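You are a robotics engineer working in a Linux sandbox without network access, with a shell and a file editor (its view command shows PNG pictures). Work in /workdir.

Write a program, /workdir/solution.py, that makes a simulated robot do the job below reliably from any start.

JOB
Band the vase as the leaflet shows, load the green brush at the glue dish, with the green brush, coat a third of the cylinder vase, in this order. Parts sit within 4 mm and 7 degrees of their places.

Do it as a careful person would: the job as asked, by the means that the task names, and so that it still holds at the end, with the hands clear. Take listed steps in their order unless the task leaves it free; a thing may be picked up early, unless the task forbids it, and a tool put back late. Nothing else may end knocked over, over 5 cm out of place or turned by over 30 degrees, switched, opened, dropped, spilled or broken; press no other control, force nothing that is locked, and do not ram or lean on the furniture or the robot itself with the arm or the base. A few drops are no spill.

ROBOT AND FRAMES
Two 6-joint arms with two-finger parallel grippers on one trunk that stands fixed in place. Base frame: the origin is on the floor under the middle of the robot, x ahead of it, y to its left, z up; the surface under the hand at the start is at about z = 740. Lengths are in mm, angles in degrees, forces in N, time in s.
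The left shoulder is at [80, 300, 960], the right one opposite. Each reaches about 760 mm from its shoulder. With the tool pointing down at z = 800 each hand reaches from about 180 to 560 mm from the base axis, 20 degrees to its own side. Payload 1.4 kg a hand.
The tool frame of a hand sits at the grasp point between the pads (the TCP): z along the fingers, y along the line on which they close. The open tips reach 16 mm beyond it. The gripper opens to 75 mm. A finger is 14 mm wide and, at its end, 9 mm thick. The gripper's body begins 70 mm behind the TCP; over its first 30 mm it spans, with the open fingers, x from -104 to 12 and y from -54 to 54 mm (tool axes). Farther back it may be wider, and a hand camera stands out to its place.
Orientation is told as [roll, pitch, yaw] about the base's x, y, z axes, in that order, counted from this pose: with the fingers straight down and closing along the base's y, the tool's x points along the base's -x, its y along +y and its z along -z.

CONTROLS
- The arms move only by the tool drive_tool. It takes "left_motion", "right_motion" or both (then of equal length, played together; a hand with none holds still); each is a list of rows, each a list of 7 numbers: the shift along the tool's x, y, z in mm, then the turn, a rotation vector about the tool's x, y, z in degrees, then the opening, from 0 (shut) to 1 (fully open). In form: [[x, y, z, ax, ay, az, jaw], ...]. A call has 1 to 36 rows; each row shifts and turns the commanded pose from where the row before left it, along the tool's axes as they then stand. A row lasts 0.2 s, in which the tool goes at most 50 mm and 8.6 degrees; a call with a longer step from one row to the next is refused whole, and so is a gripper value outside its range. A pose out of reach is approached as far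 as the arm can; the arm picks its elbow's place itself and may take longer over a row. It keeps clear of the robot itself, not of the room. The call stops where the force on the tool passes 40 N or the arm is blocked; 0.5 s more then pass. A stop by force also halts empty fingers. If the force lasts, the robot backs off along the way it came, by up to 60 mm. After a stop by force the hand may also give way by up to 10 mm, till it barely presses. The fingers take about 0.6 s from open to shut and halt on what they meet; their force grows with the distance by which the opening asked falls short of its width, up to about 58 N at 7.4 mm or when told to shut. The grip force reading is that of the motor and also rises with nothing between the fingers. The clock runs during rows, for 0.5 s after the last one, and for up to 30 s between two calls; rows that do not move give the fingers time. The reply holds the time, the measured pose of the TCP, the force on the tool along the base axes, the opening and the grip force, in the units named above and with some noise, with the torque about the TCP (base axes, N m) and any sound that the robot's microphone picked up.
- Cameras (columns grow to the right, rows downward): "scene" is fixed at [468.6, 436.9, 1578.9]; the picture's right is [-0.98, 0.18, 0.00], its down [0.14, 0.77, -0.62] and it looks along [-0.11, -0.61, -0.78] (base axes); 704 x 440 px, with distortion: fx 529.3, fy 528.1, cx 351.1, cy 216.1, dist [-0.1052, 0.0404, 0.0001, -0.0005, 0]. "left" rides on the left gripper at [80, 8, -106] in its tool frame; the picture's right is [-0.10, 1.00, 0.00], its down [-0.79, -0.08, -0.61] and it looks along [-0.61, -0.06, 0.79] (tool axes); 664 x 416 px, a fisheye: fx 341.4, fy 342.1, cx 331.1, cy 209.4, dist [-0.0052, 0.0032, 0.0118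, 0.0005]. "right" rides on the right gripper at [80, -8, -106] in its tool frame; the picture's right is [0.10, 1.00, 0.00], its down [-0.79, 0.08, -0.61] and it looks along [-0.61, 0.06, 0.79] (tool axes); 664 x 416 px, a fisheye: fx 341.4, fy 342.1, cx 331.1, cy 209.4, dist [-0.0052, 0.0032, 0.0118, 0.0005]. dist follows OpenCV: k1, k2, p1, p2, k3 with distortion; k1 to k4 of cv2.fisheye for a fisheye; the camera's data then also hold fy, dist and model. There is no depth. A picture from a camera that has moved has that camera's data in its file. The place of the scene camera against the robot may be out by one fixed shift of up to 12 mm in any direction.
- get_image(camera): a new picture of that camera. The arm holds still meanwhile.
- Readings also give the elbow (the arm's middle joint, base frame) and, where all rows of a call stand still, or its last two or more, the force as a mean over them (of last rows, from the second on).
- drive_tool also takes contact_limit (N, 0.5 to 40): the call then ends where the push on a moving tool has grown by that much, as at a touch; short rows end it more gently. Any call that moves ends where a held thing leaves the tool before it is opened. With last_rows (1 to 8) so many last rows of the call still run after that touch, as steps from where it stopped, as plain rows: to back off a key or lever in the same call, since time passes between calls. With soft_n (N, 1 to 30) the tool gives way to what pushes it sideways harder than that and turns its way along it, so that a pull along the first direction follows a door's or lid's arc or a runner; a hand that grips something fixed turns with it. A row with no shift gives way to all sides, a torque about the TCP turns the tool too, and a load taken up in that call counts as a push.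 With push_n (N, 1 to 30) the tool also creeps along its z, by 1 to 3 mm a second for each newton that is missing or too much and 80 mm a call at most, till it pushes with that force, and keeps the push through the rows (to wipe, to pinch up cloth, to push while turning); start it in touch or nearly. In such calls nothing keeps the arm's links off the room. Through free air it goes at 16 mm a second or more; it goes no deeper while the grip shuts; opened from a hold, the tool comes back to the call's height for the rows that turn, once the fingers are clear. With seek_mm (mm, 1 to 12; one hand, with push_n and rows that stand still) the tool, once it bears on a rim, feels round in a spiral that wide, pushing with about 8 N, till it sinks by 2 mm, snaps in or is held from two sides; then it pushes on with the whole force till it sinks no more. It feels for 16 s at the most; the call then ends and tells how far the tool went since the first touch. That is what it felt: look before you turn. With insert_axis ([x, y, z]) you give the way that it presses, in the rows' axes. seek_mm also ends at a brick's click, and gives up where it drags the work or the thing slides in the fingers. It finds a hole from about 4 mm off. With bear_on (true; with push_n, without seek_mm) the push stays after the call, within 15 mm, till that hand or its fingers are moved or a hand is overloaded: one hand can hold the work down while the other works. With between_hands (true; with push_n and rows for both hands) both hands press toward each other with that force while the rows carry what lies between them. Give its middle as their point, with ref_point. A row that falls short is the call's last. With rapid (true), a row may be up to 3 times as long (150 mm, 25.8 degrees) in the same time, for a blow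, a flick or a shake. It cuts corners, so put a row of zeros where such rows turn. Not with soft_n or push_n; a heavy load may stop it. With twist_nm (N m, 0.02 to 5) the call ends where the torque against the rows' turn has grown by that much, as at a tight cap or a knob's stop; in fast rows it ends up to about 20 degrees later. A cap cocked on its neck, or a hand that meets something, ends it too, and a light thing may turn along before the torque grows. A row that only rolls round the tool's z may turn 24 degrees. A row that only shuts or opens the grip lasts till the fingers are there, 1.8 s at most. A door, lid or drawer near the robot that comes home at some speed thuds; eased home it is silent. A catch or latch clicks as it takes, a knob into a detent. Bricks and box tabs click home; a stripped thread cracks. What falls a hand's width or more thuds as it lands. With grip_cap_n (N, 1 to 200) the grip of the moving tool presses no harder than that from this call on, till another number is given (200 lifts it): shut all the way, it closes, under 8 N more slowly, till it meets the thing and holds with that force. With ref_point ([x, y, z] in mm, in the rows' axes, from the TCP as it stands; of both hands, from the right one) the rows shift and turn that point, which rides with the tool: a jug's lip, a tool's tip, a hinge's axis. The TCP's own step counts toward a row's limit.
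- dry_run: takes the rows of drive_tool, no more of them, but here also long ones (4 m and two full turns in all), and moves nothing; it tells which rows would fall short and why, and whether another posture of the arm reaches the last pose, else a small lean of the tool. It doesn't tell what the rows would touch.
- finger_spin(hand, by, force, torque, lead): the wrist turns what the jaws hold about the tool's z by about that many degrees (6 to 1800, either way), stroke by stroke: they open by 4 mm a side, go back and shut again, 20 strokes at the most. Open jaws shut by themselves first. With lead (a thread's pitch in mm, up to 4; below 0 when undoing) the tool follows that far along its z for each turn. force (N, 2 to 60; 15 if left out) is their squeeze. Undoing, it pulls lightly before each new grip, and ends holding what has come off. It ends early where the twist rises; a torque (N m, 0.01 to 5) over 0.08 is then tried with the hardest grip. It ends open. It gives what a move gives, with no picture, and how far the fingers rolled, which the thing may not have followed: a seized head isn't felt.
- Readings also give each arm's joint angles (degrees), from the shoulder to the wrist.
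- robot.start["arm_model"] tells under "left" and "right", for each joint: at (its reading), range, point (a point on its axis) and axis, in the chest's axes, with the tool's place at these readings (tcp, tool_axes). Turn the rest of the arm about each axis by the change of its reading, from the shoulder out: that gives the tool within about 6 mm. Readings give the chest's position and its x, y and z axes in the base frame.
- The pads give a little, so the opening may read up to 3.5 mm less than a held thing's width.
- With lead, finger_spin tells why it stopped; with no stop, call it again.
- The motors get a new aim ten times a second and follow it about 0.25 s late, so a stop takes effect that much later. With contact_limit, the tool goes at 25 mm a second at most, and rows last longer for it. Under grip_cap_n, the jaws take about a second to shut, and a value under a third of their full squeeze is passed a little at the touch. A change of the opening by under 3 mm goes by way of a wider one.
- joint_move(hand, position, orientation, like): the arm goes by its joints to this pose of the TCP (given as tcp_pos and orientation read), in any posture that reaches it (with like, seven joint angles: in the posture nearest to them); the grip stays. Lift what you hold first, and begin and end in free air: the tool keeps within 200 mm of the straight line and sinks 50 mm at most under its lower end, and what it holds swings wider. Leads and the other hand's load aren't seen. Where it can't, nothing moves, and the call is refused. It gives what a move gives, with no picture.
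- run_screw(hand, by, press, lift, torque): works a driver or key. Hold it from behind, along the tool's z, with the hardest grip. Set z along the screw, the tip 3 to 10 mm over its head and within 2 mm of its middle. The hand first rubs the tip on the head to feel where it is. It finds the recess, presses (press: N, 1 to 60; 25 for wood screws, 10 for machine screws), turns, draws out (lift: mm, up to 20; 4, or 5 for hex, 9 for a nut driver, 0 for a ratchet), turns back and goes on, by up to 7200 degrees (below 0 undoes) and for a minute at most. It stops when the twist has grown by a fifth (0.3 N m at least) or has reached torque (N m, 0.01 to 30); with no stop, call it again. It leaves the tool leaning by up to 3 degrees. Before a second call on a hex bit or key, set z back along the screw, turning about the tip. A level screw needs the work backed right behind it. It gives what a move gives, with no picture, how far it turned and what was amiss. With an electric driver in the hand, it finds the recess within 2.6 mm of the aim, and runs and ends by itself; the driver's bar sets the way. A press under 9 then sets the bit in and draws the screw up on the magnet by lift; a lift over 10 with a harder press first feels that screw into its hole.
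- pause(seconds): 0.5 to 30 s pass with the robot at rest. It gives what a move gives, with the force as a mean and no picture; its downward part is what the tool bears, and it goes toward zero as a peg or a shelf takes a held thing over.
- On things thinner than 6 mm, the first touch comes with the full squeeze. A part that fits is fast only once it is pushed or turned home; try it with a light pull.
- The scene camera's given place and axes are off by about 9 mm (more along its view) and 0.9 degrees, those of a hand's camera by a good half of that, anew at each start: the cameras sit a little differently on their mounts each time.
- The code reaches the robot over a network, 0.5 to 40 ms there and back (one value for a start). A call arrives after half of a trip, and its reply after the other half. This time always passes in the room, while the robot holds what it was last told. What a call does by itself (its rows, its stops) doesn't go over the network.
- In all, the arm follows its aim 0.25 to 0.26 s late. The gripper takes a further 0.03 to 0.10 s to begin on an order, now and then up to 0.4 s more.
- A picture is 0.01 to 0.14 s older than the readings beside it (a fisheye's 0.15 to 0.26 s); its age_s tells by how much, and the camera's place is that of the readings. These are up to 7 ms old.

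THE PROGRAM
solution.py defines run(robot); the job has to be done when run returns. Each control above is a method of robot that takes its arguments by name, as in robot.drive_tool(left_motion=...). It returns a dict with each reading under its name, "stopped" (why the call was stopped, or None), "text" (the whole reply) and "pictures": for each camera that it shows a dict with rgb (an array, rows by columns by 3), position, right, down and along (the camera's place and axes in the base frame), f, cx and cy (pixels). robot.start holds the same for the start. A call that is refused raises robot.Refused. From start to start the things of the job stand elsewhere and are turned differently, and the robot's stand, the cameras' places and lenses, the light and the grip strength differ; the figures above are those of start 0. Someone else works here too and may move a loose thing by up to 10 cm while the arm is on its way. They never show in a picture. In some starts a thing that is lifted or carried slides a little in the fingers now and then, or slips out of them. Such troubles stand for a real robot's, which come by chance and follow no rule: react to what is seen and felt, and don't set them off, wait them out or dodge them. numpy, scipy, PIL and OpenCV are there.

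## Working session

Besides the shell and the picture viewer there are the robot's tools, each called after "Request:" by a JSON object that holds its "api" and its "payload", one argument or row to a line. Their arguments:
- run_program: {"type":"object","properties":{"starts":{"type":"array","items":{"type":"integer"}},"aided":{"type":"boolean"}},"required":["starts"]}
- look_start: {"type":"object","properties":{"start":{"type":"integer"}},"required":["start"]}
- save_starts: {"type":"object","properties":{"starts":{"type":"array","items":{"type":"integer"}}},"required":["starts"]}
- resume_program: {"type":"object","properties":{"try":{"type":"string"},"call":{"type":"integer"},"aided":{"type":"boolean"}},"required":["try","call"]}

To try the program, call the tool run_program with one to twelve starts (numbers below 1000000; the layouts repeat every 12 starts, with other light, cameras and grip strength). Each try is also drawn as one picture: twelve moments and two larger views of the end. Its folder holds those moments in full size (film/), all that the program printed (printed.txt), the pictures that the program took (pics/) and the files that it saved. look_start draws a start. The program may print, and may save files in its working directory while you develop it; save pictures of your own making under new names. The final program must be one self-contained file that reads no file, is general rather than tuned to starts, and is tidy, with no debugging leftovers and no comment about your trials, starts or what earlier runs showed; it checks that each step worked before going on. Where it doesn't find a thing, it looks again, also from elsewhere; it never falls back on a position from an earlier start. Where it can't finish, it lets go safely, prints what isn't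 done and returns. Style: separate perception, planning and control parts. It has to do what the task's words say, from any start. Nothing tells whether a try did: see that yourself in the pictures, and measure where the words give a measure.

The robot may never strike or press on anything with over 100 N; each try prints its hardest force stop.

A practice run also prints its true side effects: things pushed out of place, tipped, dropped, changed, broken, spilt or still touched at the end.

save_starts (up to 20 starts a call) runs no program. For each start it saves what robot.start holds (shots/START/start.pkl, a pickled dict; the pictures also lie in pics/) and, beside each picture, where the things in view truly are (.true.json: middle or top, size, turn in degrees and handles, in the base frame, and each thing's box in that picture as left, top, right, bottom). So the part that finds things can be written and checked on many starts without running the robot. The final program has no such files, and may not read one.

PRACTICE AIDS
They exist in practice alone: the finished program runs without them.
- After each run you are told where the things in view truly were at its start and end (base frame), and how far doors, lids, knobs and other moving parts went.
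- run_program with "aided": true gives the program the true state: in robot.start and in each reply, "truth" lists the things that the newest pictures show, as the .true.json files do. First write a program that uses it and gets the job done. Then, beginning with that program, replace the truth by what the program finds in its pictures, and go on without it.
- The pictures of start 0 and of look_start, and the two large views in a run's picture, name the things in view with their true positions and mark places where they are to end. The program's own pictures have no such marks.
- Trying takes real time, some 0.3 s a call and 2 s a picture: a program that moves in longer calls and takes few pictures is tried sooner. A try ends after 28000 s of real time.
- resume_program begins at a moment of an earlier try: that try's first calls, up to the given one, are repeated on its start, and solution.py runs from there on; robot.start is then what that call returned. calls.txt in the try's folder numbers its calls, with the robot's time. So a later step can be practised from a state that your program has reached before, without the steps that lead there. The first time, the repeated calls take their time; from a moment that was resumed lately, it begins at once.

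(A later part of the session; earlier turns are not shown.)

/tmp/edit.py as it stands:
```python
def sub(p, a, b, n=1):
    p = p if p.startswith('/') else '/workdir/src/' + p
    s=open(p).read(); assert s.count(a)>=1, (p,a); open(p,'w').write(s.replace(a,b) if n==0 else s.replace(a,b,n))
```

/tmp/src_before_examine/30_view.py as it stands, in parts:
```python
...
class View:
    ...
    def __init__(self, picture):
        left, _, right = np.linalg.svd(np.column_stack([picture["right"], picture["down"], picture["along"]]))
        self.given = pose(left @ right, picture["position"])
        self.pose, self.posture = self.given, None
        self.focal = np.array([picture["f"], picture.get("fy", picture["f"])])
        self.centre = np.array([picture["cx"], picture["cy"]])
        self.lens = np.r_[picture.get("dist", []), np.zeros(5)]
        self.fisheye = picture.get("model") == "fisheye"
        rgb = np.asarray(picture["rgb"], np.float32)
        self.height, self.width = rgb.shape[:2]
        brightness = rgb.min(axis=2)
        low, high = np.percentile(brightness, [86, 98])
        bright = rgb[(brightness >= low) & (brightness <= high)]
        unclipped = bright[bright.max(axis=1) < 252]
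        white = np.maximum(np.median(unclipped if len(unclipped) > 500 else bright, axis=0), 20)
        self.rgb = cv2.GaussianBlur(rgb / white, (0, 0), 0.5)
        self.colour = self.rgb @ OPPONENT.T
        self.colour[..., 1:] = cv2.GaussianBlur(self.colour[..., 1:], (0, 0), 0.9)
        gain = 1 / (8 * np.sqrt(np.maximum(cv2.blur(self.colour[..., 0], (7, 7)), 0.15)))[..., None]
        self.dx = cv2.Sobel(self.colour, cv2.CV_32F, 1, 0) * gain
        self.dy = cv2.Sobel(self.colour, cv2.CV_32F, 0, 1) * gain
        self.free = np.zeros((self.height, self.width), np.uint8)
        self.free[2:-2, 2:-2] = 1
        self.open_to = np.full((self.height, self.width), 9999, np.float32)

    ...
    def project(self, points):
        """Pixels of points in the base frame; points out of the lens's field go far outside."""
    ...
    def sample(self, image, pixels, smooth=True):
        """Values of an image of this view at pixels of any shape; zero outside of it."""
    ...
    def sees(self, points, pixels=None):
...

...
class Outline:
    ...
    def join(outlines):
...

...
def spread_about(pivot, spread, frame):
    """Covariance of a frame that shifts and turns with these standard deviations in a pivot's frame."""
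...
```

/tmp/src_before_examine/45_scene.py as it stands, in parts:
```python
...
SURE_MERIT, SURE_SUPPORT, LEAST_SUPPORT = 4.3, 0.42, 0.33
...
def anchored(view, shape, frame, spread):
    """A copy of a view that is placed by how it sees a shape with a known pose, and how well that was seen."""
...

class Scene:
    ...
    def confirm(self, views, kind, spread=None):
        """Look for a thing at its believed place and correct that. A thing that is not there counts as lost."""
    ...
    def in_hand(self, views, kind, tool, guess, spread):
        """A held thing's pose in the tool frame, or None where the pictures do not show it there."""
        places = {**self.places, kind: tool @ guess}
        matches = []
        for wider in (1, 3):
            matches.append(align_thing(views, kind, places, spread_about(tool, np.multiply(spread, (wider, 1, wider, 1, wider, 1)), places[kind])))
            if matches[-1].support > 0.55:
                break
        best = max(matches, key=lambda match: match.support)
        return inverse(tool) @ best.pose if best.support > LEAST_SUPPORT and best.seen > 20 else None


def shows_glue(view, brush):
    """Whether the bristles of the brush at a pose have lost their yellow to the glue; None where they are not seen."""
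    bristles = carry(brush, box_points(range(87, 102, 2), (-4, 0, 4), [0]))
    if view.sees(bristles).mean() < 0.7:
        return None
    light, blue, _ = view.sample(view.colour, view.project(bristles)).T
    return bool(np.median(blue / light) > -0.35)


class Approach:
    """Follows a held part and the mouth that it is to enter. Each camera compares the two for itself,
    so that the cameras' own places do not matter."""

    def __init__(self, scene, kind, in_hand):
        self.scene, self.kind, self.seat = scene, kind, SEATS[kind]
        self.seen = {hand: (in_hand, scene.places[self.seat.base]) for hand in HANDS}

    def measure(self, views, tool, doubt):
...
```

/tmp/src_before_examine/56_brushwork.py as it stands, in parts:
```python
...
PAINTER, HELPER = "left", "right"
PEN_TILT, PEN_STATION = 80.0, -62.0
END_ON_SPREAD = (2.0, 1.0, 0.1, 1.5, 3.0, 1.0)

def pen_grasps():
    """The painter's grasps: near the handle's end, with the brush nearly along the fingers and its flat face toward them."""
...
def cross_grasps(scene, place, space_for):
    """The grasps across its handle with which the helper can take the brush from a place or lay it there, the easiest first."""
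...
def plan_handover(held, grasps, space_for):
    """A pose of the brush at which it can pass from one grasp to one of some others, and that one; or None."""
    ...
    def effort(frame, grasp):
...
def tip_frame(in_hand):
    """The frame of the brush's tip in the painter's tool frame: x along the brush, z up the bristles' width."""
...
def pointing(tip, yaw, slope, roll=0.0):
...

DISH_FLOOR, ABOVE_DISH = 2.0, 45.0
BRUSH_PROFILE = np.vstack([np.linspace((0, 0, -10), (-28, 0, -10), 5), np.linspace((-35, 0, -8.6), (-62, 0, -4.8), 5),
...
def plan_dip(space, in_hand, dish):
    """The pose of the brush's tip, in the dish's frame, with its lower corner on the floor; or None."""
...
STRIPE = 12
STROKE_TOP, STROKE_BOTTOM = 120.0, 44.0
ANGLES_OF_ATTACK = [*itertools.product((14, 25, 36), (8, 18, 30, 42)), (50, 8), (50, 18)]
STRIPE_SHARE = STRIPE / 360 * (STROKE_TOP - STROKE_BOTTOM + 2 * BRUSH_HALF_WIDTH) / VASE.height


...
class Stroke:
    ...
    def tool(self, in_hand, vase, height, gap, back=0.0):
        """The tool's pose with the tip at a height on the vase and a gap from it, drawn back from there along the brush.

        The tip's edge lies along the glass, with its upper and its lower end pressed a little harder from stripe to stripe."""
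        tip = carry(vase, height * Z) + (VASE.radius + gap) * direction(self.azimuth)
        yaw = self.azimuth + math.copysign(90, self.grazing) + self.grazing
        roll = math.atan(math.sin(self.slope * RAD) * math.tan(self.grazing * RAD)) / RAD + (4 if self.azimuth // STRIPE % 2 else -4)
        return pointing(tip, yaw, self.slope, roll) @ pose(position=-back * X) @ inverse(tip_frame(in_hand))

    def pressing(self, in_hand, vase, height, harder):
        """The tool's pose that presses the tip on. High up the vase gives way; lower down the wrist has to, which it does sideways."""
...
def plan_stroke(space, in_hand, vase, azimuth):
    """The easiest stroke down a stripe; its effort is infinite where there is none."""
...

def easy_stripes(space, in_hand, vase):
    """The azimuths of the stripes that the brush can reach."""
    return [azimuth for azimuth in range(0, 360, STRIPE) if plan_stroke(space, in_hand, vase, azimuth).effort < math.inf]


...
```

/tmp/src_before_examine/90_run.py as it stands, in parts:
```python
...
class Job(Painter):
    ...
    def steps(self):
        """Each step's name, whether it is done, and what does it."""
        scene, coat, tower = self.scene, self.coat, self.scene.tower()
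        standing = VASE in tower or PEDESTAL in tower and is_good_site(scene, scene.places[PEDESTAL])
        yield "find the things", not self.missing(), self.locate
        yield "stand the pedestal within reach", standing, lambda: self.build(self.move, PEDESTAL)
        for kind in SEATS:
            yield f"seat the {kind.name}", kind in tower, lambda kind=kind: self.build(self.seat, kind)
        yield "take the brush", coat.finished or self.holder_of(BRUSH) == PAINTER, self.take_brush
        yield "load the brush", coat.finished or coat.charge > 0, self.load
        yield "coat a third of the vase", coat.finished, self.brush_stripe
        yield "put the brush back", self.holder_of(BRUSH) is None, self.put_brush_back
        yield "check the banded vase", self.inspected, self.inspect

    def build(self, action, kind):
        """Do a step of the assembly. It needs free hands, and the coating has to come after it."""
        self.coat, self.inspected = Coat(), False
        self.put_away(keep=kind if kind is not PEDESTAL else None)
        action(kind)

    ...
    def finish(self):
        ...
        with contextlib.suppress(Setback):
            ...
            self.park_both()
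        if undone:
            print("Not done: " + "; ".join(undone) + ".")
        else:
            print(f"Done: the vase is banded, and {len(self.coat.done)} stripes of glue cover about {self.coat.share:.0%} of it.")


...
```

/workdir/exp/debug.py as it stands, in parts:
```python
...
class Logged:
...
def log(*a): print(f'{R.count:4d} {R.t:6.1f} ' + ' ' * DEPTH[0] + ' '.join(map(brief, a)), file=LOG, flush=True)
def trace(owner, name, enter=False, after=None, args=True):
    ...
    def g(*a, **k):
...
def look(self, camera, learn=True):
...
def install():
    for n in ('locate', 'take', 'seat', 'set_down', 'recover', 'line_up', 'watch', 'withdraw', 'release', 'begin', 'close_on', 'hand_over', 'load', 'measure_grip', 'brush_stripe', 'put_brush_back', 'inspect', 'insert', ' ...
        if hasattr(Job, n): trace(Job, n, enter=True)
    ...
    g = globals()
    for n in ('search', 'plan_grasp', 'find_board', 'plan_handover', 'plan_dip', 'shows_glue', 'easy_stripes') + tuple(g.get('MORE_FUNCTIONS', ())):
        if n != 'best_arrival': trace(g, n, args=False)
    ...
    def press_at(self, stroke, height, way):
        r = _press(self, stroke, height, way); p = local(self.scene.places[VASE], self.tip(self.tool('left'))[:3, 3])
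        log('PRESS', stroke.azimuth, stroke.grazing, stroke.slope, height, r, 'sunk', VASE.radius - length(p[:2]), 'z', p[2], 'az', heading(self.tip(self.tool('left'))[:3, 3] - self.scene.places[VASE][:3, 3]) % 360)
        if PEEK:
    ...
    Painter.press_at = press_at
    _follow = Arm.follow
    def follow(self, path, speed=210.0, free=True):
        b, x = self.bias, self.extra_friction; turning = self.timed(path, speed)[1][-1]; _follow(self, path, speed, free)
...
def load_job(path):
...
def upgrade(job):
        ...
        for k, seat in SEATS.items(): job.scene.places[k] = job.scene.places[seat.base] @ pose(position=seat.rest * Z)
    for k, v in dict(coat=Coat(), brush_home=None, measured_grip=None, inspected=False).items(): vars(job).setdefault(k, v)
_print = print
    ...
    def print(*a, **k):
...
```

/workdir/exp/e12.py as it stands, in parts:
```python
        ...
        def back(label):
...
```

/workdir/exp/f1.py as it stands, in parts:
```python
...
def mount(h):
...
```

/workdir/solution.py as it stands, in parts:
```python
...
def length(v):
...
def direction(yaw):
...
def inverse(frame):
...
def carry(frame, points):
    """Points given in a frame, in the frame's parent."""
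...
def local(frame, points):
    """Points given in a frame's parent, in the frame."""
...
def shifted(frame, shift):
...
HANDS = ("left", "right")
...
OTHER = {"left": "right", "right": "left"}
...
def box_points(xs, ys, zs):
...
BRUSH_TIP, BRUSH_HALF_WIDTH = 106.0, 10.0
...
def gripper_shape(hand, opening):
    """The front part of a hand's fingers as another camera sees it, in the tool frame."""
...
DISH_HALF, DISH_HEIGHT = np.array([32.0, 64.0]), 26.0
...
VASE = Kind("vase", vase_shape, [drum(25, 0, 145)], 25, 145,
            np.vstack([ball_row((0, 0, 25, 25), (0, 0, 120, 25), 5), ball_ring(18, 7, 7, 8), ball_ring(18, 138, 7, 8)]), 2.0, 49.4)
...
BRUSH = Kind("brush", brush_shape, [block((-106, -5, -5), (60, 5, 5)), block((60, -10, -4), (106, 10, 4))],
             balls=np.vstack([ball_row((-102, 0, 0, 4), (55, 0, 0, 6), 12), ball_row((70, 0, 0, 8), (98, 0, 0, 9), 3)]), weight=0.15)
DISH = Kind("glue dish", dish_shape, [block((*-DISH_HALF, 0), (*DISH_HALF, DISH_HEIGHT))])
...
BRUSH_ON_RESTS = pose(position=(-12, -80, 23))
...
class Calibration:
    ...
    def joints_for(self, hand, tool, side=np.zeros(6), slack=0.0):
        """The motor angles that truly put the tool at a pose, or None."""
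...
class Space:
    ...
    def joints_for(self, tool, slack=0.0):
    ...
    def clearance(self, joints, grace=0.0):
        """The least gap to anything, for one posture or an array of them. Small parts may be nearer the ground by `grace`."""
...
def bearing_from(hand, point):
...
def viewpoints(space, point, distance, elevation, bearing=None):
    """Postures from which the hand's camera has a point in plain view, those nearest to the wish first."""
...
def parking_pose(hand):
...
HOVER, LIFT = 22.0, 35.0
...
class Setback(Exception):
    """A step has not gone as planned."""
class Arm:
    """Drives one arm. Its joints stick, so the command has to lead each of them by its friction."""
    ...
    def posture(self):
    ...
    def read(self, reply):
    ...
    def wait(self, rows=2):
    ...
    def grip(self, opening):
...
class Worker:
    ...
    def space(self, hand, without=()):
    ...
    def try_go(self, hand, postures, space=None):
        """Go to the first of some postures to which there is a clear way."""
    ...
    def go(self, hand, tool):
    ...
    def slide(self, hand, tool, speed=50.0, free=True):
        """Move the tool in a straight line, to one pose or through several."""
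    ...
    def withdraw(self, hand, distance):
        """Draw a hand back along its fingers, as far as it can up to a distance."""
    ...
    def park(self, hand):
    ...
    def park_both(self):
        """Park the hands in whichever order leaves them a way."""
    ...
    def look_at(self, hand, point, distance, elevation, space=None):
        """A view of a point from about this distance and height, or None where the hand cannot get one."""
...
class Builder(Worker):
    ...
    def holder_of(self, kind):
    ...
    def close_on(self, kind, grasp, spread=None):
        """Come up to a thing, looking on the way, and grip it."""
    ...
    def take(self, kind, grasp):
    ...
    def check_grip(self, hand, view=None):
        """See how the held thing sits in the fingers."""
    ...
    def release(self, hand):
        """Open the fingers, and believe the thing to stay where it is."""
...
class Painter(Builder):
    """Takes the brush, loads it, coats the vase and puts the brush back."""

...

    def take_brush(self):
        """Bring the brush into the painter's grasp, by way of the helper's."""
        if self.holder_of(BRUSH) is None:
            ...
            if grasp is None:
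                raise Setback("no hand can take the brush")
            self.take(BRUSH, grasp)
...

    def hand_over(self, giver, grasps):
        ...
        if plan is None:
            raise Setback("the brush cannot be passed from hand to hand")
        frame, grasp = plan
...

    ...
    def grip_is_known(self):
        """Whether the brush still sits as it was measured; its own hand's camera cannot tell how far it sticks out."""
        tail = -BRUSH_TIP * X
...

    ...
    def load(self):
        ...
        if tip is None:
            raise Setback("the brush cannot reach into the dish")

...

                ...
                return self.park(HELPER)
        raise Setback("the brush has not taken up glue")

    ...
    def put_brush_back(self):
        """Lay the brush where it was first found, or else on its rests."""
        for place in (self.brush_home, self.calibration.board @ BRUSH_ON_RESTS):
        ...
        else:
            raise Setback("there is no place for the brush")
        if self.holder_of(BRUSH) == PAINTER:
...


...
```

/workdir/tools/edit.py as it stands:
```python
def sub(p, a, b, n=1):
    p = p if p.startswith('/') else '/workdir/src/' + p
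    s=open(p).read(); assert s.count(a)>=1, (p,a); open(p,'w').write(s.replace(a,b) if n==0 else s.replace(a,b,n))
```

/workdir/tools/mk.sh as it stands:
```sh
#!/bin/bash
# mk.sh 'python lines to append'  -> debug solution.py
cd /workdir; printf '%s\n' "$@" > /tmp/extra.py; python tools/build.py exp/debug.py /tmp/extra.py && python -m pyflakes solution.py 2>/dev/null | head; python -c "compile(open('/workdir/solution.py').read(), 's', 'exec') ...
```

```bash
cd /workdir && cat > /tmp/ed1.py <<'EOF'
exec(open('/workdir/tools/edit.py').read())
# view keeps its white
sub('30_view.py', """        white = np.maximum(np.median(unclipped if len(unclipped) > 500 else bright, axis=0), 20)
        self.rgb = cv2.GaussianBlur(rgb / white, (0, 0), 0.5)""", """        self.white = np.maximum(np.median(unclipped if len(unclipped) > 500 else bright, axis=0), 20)
        self.rgb = cv2.GaussianBlur(rgb / self.white, (0, 0), 0.5)""")
s = open('/workdir/src/45_scene.py').read()
a, b = s.index('def shows_glue'), s.index('class Approach')
s = s[:a] + '''def bristle_tint(view, brush):
    """The logarithm of blue over red on the flat of the bristles, which glue turns from yellow to pale blue; None where it is hidden."""
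    bristles = carry(brush, box_points(range(86, 102), range(-5, 6), [0]))
    if view.sees(bristles).mean() < 0.9:
        return None
    red, _, blue = view.sample(view.rgb, view.project(bristles)).mean(axis=0) * view.white
    return math.log(blue / red)


''' + s[b:]
open('/workdir/src/45_scene.py', 'w').write(s)

sub('56_brushwork.py', "END_ON_SPREAD = (2.0, 1.0, 0.1, 1.5, 3.0, 1.0)", "END_ON_SPREAD = (2.0, 1.0, 0.0, 1.5, 3.0, 1.0)")
sub('56_brushwork.py', '''DISH_FLOOR, ABOVE_DISH''', '''def showing_postures(space, in_hand):
    """The painter's postures in which the flat of the bristles is turned to the helper, always in the same order."""
    for height, reach, slope, yaw in itertools.product((1010, 1060), (430, 380, 490), (20, 32), (-36, -24, -48)):
        tool = pointing((reach, -40, height), yaw, slope) @ inverse(tip_frame(in_hand))
        if space.effort([tool], least_gap=30) < math.inf:
            yield space.joints_for(tool)


DISH_FLOOR, ABOVE_DISH''')
sub('56_brushwork.py', '''STROKE_TOP, STROKE_BOTTOM = 120.0, 44.0''', '''STROKE_TOP, STROKE_BOTTOM = 120.0, 42.0''')
sub('56_brushwork.py', '''STRIPE_SHARE = STRIPE / 360 * (STROKE_TOP - STROKE_BOTTOM + 2 * BRUSH_HALF_WIDTH) / VASE.height
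''', '''SKID = 0.3
''')
sub('56_brushwork.py', '''        The tip's edge lies along the glass, with its upper and its lower end pressed a little harder from stripe to stripe."""
        tip = carry(vase, height * Z) + (VASE.radius + gap) * direction(self.azimuth)
        yaw = self.azimuth + math.copysign(90, self.grazing) + self.grazing
''', '''        The tip's edge lies along the glass, with its upper and its lower end pressed a little harder from stripe to stripe.
        Pressed on, the tip skids some way round the vase, so it is aimed short of its stripe."""
        aim = self.azimuth - SKID * self.grazing
        tip = carry(vase, height * Z) + (VASE.radius + gap) * direction(aim)
        yaw = aim + math.copysign(90, self.grazing) + self.grazing
''')
s = open('/workdir/src/56_brushwork.py').read()
s = s[:s.index('def easy_stripes')] + '''def plan_sweep(space, in_hand, vase, offset):
    """The azimuths of the stripes that the brush can reach, in their order round the vase from the side that faces away from the painter."""
    far_side = bearing_from(PAINTER, vase[:3, 3]) // STRIPE * STRIPE + offset
    return [azimuth for azimuth in far_side + np.arange(0, 360, STRIPE) if plan_stroke(space, in_hand, vase, azimuth).effort < math.inf]

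'''
open('/workdir/src/56_brushwork.py', 'w').write(s)
EOF
python /tmp/ed1.py && cat > src/80_coating.py <<'EOF'

# ======================================================================================
# The job: working with the brush
# ======================================================================================

PASSING_SPREAD = {HELPER: (0.5, 3.0, 4.0, 1.2, 4.0, 1.2), PAINTER: (4.0, 4.0, 4.0, 1.5, 3.0, 1.5)}
SIDE_VIEW_SPREAD = (3.0, 0.3, 5.0, 0.3, 4.0, 1.0)
CLOSE_UP_SPREAD = np.array([4.0, 4.0, 3.0, 0.5, 0.5, 0.0])
STROKES_PER_DIP, MOST_SWEEPS = 10, 3
SHARE_PER_LOAD, SHARE_WANTED = 0.27, 0.37
TINT_OF_GLUE, FADING_PER_LOAD, FADING_WHEN_SPENT = 0.55, 0.172, 0.25


class Coat:
    """How far the coating has come. Glue does not show on the glass, so its share is reckoned from how the bristles fade."""

    def __init__(self):
        self.share, self.sweeps, self.harder = 0.0, 0, 0.0
        self.to_do, self.unreckoned = [], []
        self.strokes_left = 0
        self.dry = self.full = None

    @property
    def finished(self):
        return self.share > SHARE_WANTED or (self.sweeps >= MOST_SWEEPS and not self.to_do and not self.unreckoned)

    def refill(self, tint):
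        """Note the bristles' tint after a dip. Tells whether they have taken up glue."""
        if tint < (self.dry + TINT_OF_GLUE if self.full is None else self.full - 0.03):
            return False
        self.full, self.strokes_left = tint, STROKES_PER_DIP
        return True

    def reckon(self, tint):
        """Count the glue that has gone since the last dip. Stripes that cannot have got their part are to be brushed again."""
        fading = (self.full - tint) / (self.full - self.dry)
        used = float(np.clip(fading / FADING_PER_LOAD, 0, 1))
        self.share += used * SHARE_PER_LOAD
        if fading > FADING_WHEN_SPENT:
            self.to_do = self.unreckoned[-3:] + self.to_do
        elif self.sweeps == 1 and self.harder < 4 and used < 0.04 * (len(self.unreckoned) - 2):
            self.to_do, self.harder = self.unreckoned + self.to_do, self.harder + 2.5
        self.unreckoned = []


class Painter(Builder):
    """Takes the brush, loads it, coats the vase and puts the brush back."""

    def __init__(self, robot):
        super().__init__(robot)
        self.coat, self.brush_home, self.measured_grip = Coat(), None, None

    def take_brush(self):
        """Bring the brush into the painter's grasp, by way of the helper's."""
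        if self.holder_of(BRUSH) is None:
            self.park_both()
            place = self.scene.places[BRUSH]
            self.brush_home = place if self.brush_home is None else self.brush_home
            grasps = cross_grasps(self.scene, place, self.empty_space)
            grasp = next((grasp for grasp in grasps[:8] if plan_handover(grasp, pen_grasps(), self.empty_space)), None)
            if grasp is None:
                raise Setback("no hand can take the brush")
            self.take(BRUSH, grasp)
        self.measured_grip, self.coat.strokes_left = None, 0
        self.hand_over(HELPER, pen_grasps())

    def hand_over(self, giver, grasps):
        arm = self.arms[giver]
        self.park(OTHER[giver])
        plan = plan_handover(replace(arm.grasp, in_hand=arm.in_hand), grasps, self.empty_space)
        if plan is None:
            raise Setback("the brush cannot be passed from hand to hand")
        frame, grasp = plan
        self.go(giver, frame @ inverse(arm.in_hand))
        self.check_grip(giver)
        self.scene.places[BRUSH] = self.tool(giver) @ arm.in_hand
        self.close_on(BRUSH, grasp, spread_about(self.tool(giver), PASSING_SPREAD[giver], self.scene.places[BRUSH]))
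        arm.held = None
        arm.grip(arm.grasp.opening)
        self.withdraw(giver, arm.grasp.stand_off + 15)
        self.park(giver)
        self.check_grip(grasp.hand)

    def tip(self, tool):
        return tool @ tip_frame(self.arms[PAINTER].in_hand)

    def grip_is_known(self):
        """Whether the brush still sits as it was measured; its own hand's camera cannot tell how far it sticks out."""
        tail = -BRUSH_TIP * X
        return self.measured_grip is not None and length(carry(self.arms[PAINTER].in_hand, tail) - carry(self.measured_grip, tail)) < 5

    def examine(self):
        """Show the brush to the helper's camera, which sees from the side how it sits in the fingers. Gives the bristles' tint."""
        arm = self.arms[PAINTER]
        self.park(HELPER)
        if not self.try_go(PAINTER, showing_postures(self.space(PAINTER), arm.in_hand)):
            raise Setback("the brush cannot be shown to the other hand")
        tool, tint = self.tool(PAINTER), None
        for elevation in (15, 35):
            view = self.look_at(HELPER, carry(tool @ arm.in_hand, 35 * X), 250, elevation)
            seen = None if view is None else self.scene.from_aside(view, arm.posture, BRUSH, arm.in_hand, SIDE_VIEW_SPREAD)
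            if seen is not None:
                view, arm.in_hand = seen
                tint = bristle_tint(view, tool @ arm.in_hand)
            if tint is not None:
                break
        self.park(HELPER)
        if tint is None:
            raise Setback("the brush is not to be seen in the fingers")
        self.check_grip(PAINTER)
        self.measured_grip = arm.in_hand
        return tint

    def reckon(self):
        self.coat.reckon(self.examine())

    def load(self):
        """Dip the bristles to the floor of the dish, and see that they have taken up glue."""
        if self.coat.dry is None:
            self.coat.dry = self.examine()
        elif not self.grip_is_known():
            self.examine()
        for deeper in (1, 4):
            self.dip(deeper)
            if self.coat.refill(self.examine()):
                return
        raise Setback("the brush has not taken up glue")

    def dip(self, deeper):
        arm = self.arms[PAINTER]
        tip = plan_dip(self.space(PAINTER), arm.in_hand, self.scene.places[DISH])
        if tip is None:
            raise Setback("the brush cannot reach into the dish")

        def tool_at(height):
            return shifted(self.scene.places[DISH] @ tip, height * Z) @ inverse(tip_frame(arm.in_hand))

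        self.go(PAINTER, tool_at(ABOVE_DISH))
        view = self.look(PAINTER)
        self.confirm([view], DISH)
        self.check_grip(PAINTER, view)
        self.slide(PAINTER, [tool_at(DISH_HEIGHT + 8), tool_at(-deeper)], 40, free=False)
        arm.wait(5)
        self.slide(PAINTER, tool_at(ABOVE_DISH), 50, free=False)

    def press_at(self, stroke, height, way_in):
        """Slide the tip to a height on the vase and press it on, till it has pushed the glass away or is held back by it."""
        vase = self.scene.places[VASE]
        for harder in (0, 3):
            aim = stroke.pressing(self.arms[PAINTER].in_hand, vase, height, self.coat.harder + harder)
            self.slide(PAINTER, [*way_in, aim], 40, free=False)
            aimed, reached = (length(local(vase, self.tip(tool)[:3, 3])[:2]) for tool in (aim, self.tool(PAINTER)))
            if reached < VASE.radius - 1.5 or reached > aimed + 6:
                return
            way_in = []

    def brush_stripe(self):
        """Brush the next stripe from top to bottom. Every other sweep round the vase runs between the stripes of the one before."""
        arm, coat = self.arms[PAINTER], self.coat
        if not coat.to_do:
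            coat.to_do = plan_sweep(self.space(PAINTER), arm.in_hand, self.scene.places[VASE], coat.sweeps % 2 * STRIPE / 2)
            coat.sweeps += 1
            if not coat.to_do:
                raise Setback("the brush cannot reach the vase")
        stroke = plan_stroke(self.space(PAINTER), arm.in_hand, self.scene.places[VASE], coat.to_do.pop(0))

        def way_out(height):
            return stroke.way_out(arm.in_hand, self.scene.places[VASE], height)

        if stroke.effort < math.inf:
            self.go(PAINTER, way_out(STROKE_TOP)[-1])
            view = self.look(PAINTER, learn=False)
            self.confirm([view], VASE, CLOSE_UP_SPREAD)
            self.check_grip(PAINTER, view)
            coat.unreckoned.append(stroke.azimuth)
            coat.strokes_left -= 1
            self.press_at(stroke, STROKE_TOP, way_out(STROKE_TOP)[:1])
            self.press_at(stroke, STROKE_BOTTOM, [])
            self.slide(PAINTER, way_out(STROKE_BOTTOM), 70, free=False)
        if not coat.to_do or not self.grip_is_known():
            coat.strokes_left = 0

    def put_brush_back(self):
        """Lay the brush where it was first found, or else on its rests."""
        self.park_both()
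        for place in (self.brush_home, self.calibration.board @ BRUSH_ON_RESTS):
            grasps = cross_grasps(self.scene, place, self.empty_space)
            if grasps:
                break
        else:
            raise Setback("there is no place for the brush")
        if self.holder_of(BRUSH) == PAINTER:
            self.hand_over(PAINTER, grasps[:3])
        arm = self.arms[HELPER]
        self.go(HELPER, shifted(place, LIFT * Z) @ inverse(arm.in_hand))
        self.check_grip(HELPER, self.look(HELPER))
        self.slide(HELPER, shifted(place, -1 * Z) @ inverse(arm.in_hand), 30, free=False)
        self.release(HELPER)
        self.withdraw(HELPER, 70)
        self.confirm([self.look(HELPER)], BRUSH)

EOF
cat > /tmp/ed2.py <<'EOF'
exec(open('/workdir/tools/edit.py').read())
sub('45_scene.py', '''        return inverse(tool) @ best.pose if best.support > LEAST_SUPPORT and best.seen > 20 else None
''', '''        return inverse(tool) @ best.pose if best.support > LEAST_SUPPORT and best.seen > 20 else None

    def from_aside(self, view, posture, kind, guess, spread):
        """Another camera's view of a hand, placed by the fingers, and the held thing's pose in the tool frame; or None."""
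        tool = self.calibration.tool(posture)
        view, support = anchored(view, gripper_shape(posture.hand, posture.opening), tool, (5, 5, 5, 0.6, 0.6, 0.6))
        in_hand = self.in_hand([view], kind, tool, guess, spread) if support > LEAST_SUPPORT else None
        return None if in_hand is None else (view, in_hand)
''')
sub('90_run.py', '''        yield "load the brush", coat.finished or coat.charge > 0, self.load
''', '''        yield "see how much glue has gone on", coat.strokes_left > 0 or not coat.unreckoned, self.reckon
        yield "load the brush", coat.finished or coat.strokes_left > 0, self.load
''')
sub('90_run.py', '''        """Do a step of the assembly. It needs free hands, and the coating has to come after it."""
        self.coat, self.inspected = Coat(), False
''', '''        """Do a step of the assembly, which needs free hands."""
        self.inspected = False
''')
sub('90_run.py', '''        if undone:
            print("Not done: " + "; ".join(undone) + ".")
        else:
            print(f"Done: the vase is banded, and {len(self.coat.done)} stripes of glue cover about {self.coat.share:.0%} of it.")''',
'''        if not undone and self.coat.share < 1 / 3:
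            undone.append("coat a third of the vase")
        print("Not done: " + "; ".join(undone) + "." if undone else "The vase is banded and coated, and the brush is back.")
        print(f"By the glue that has left the bristles, about {self.coat.share:.0%} of the vase is coated.")''')
sub('/workdir/exp/debug.py', "'load', 'measure_grip', 'brush_stripe'", "'load', 'examine', 'dip', 'brush_stripe'")
sub('/workdir/exp/debug.py', "'shows_glue', 'easy_stripes')", "'bristle_tint', 'plan_sweep')")
sub('/workdir/exp/debug.py', "    _follow = Arm.follow\n", """    trace(Coat, 'reckon', after=lambda s, *a: [vars(s)]); trace(Coat, 'refill', after=lambda s, *a: [vars(s)])
    _tint = g['bristle_tint']
    def tint(view, brush):
        log('RAW', view.sample(view.rgb, view.project(carry(brush, box_points(range(86, 102), range(-5, 6), [0])))).mean(0) * view.white, view.white); return _tint(view, brush)
    g['bristle_tint'] = tint
    _follow = Arm.follow
""")
sub('/workdir/exp/debug.py', "log('PRESS', stroke.azimuth, stroke.grazing, stroke.slope, height, r,", "log('PRESS', stroke.azimuth, stroke.grazing, stroke.slope, height,")
sub('/workdir/exp/debug.py', "    for k, v in dict(coat=Coat(),", "    if 'sweeps' not in vars(getattr(job, 'coat', job)): job.coat = Coat()\n    for k, v in dict(coat=Coat(),")
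EOF
python /tmp/ed2.py && tools/mk.sh "" && cat > /tmp/t_sweep.py <<'EOF'
import sys, os; os.chdir('/tmp')
exec(open('/workdir/solution.py').read()); R=type('R',(),dict(count=0,t=0))()
pen = load_job('/workdir/runs/028_start57/state_176.pkl')
for path in ['024_start57/state_142', '024_start54/state_121', '024_start58/state_140']:
    job = load_job(f'/workdir/runs/{path}.pkl'); upgrade(job)
    L = job.arms['left']; P = pen.arms['left']; L.held, L.in_hand, L.grasp, L.opening = BRUSH, P.in_hand, P.grasp, P.opening
    job.scene.places.pop(BRUSH)
    for h in HANDS: job.arms[h].joints = job.calibration.joints_for(h, parking_pose(h))
    sp = job.space('left'); V = job.scene.places[VASE]; print(path, V[:3,3])
    print([(int(a), *(lambda s: (s.grazing, s.slope, round(s.effort)))(plan_stroke(sp, L.in_hand, V, a))) for a in plan_sweep(sp, L.in_hand, V, 0)])
    q = next(showing_postures(sp, L.in_hand)); L.joints = q; print('show', q, job.tip(job.tool('left'))[:3,3], sp.clearance(q))
    pt = carry(job.tool('left') @ L.in_hand, 35*X); w = next(viewpoints(job.space('right'), pt, 250, 15)); cam = job.space('right').tool_at(w) @ job.calibration.mount['right']
    print('eye', cam[:3,3], 'in brush frame', local(job.tool('left') @ L.in_hand, cam[:3,3]), w)
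EOF
python /tmp/t_sweep.py
```

```text
024_start57/state_142 [ 516.36 -107.54  796.09]
[(12, -14, 8, 12), (24, -25, 8, 9), (36, -25, 8, 7), (48, -25, 8, 5), (60, -25, 18, 6), (72, -25, 18, 5), (84, -25, 18, 7), (96, -25, 30, 15), (108, -25, 30, 17), (120, -36, 30, 21), (144, 50, 8, 23), (156, 25, 8, 11), (168, 25, 8, 9), (180, 25, 8, 7), (192, 25, 18, 7), (204, 25, 18, 5), (216, 25, 18, 6), (228, 14, 8, 7), (240, 25, 30, 15), (252, 14, 30, 20)]
show [-48.32 -19.08 119.15  25.98  78.23  -3.53] [ 429.67  -40.69 1010.79] 101.27555291161663
eye [ 209.7  -172.89 1109.57] in brush frame [-21.86  51.56 237.93] [ 45.08 -20.89 104.61  42.89  89.63   0.78]
024_start54/state_121 [ 501.24 -149.38  797.94]
[(12, -14, 8, 11), (24, -25, 8, 8), (36, -25, 8, 6), (48, -25, 8, 5), (60, -25, 18, 5), (72, -25, 18, 5), (84, -36, 18, 11), (96, -25, 30, 15), (108, -25, 30, 17), (120, -36, 30, 21), (132, 50, 18, 26), (144, 36, 8, 17), (156, 25, 8, 10), (168, 25, 8, 8), (180, 25, 8, 6), (192, 25, 18, 6), (204, 25, 18, 5), (216, 14, 8, 8), (228, 25, 30, 14), (240, 25, 30, 15), (252, 14, 30, 40)]
show [-49.82 -22.35 120.34  23.06  78.66  -8.34] [ 429.67  -40.67 1010.77] 118.37999445440872
eye [ 208.78 -172.09 1109.27] in brush frame [-22.89  50.88 237.82] [ 41.88 -16.1  102.63  45.92  86.     0.54]
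024_start58/state_140 [441.9  -49.51 799.67]
[(12, -14, 8, 12), (24, -25, 8, 10), (36, -25, 8, 8), (48, -25, 18, 8), (60, -25, 30, 12), (72, -25, 30, 11), (84, -25, 30, 13), (96, -25, 30, 17), (108, -25, 30, 19), (120, -25, 30, 20), (132, -36, 30, 33), (144, 50, 8, 23), (156, 25, 18, 13), (168, 25, 8, 10), (180, 25, 18, 10), (192, 25, 30, 13), (204, 25, 30, 11), (216, 25, 30, 12), (228, 25, 30, 14), (240, 25, 30, 16), (252, 25, 30, 17), (264, 14, 30, 23)]
show [-47.68 -19.47 119.25  23.84  79.86  -8.19] [ 430.59  -39.72 1010.7 ] 55.771812216401216
eye [ 203.   -175.81 1075.77] in brush frame [-14.35  17.72 244.45] [ 50.11 -27.32 117.94  24.29  96.21   2.07]
```

```bash
cd /workdir && cat > /tmp/ed3.py <<'EOF'
exec(open('/workdir/tools/edit.py').read())
sub('80_coating.py', '''        tool, tint = self.tool(PAINTER), None
        for elevation in (15, 35):
            view = self.look_at(HELPER, carry(tool @ arm.in_hand, 35 * X), 250, elevation)
''', '''        tint = None
        for elevation in (15, 35):
            view = self.look_at(HELPER, carry(self.tool(PAINTER) @ arm.in_hand, 35 * X), 250, elevation)
''')
sub('80_coating.py', "tint = bristle_tint(view, tool @ arm.in_hand)", "tint = bristle_tint(view, self.tool(PAINTER) @ arm.in_hand)")
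EOF
python /tmp/ed3.py && tools/mk.sh "MOST_SETBACKS=5" && python tools/smoke.py 2>&1 | tail -5; df -h /workdir | tail -1; free -m
```

```text
    def get_image(s, camera): raise Stop
                              ^^^^^^^^^^
Stop

sim time 0.0 calls 2 pics 0 cpu 2
/dev/vda        252G  1.7G   80G   3% /
               total        used        free      shared  buff/cache   available
Mem:            3987         343        3591          13         269        3643
Swap:              0           0           0
```

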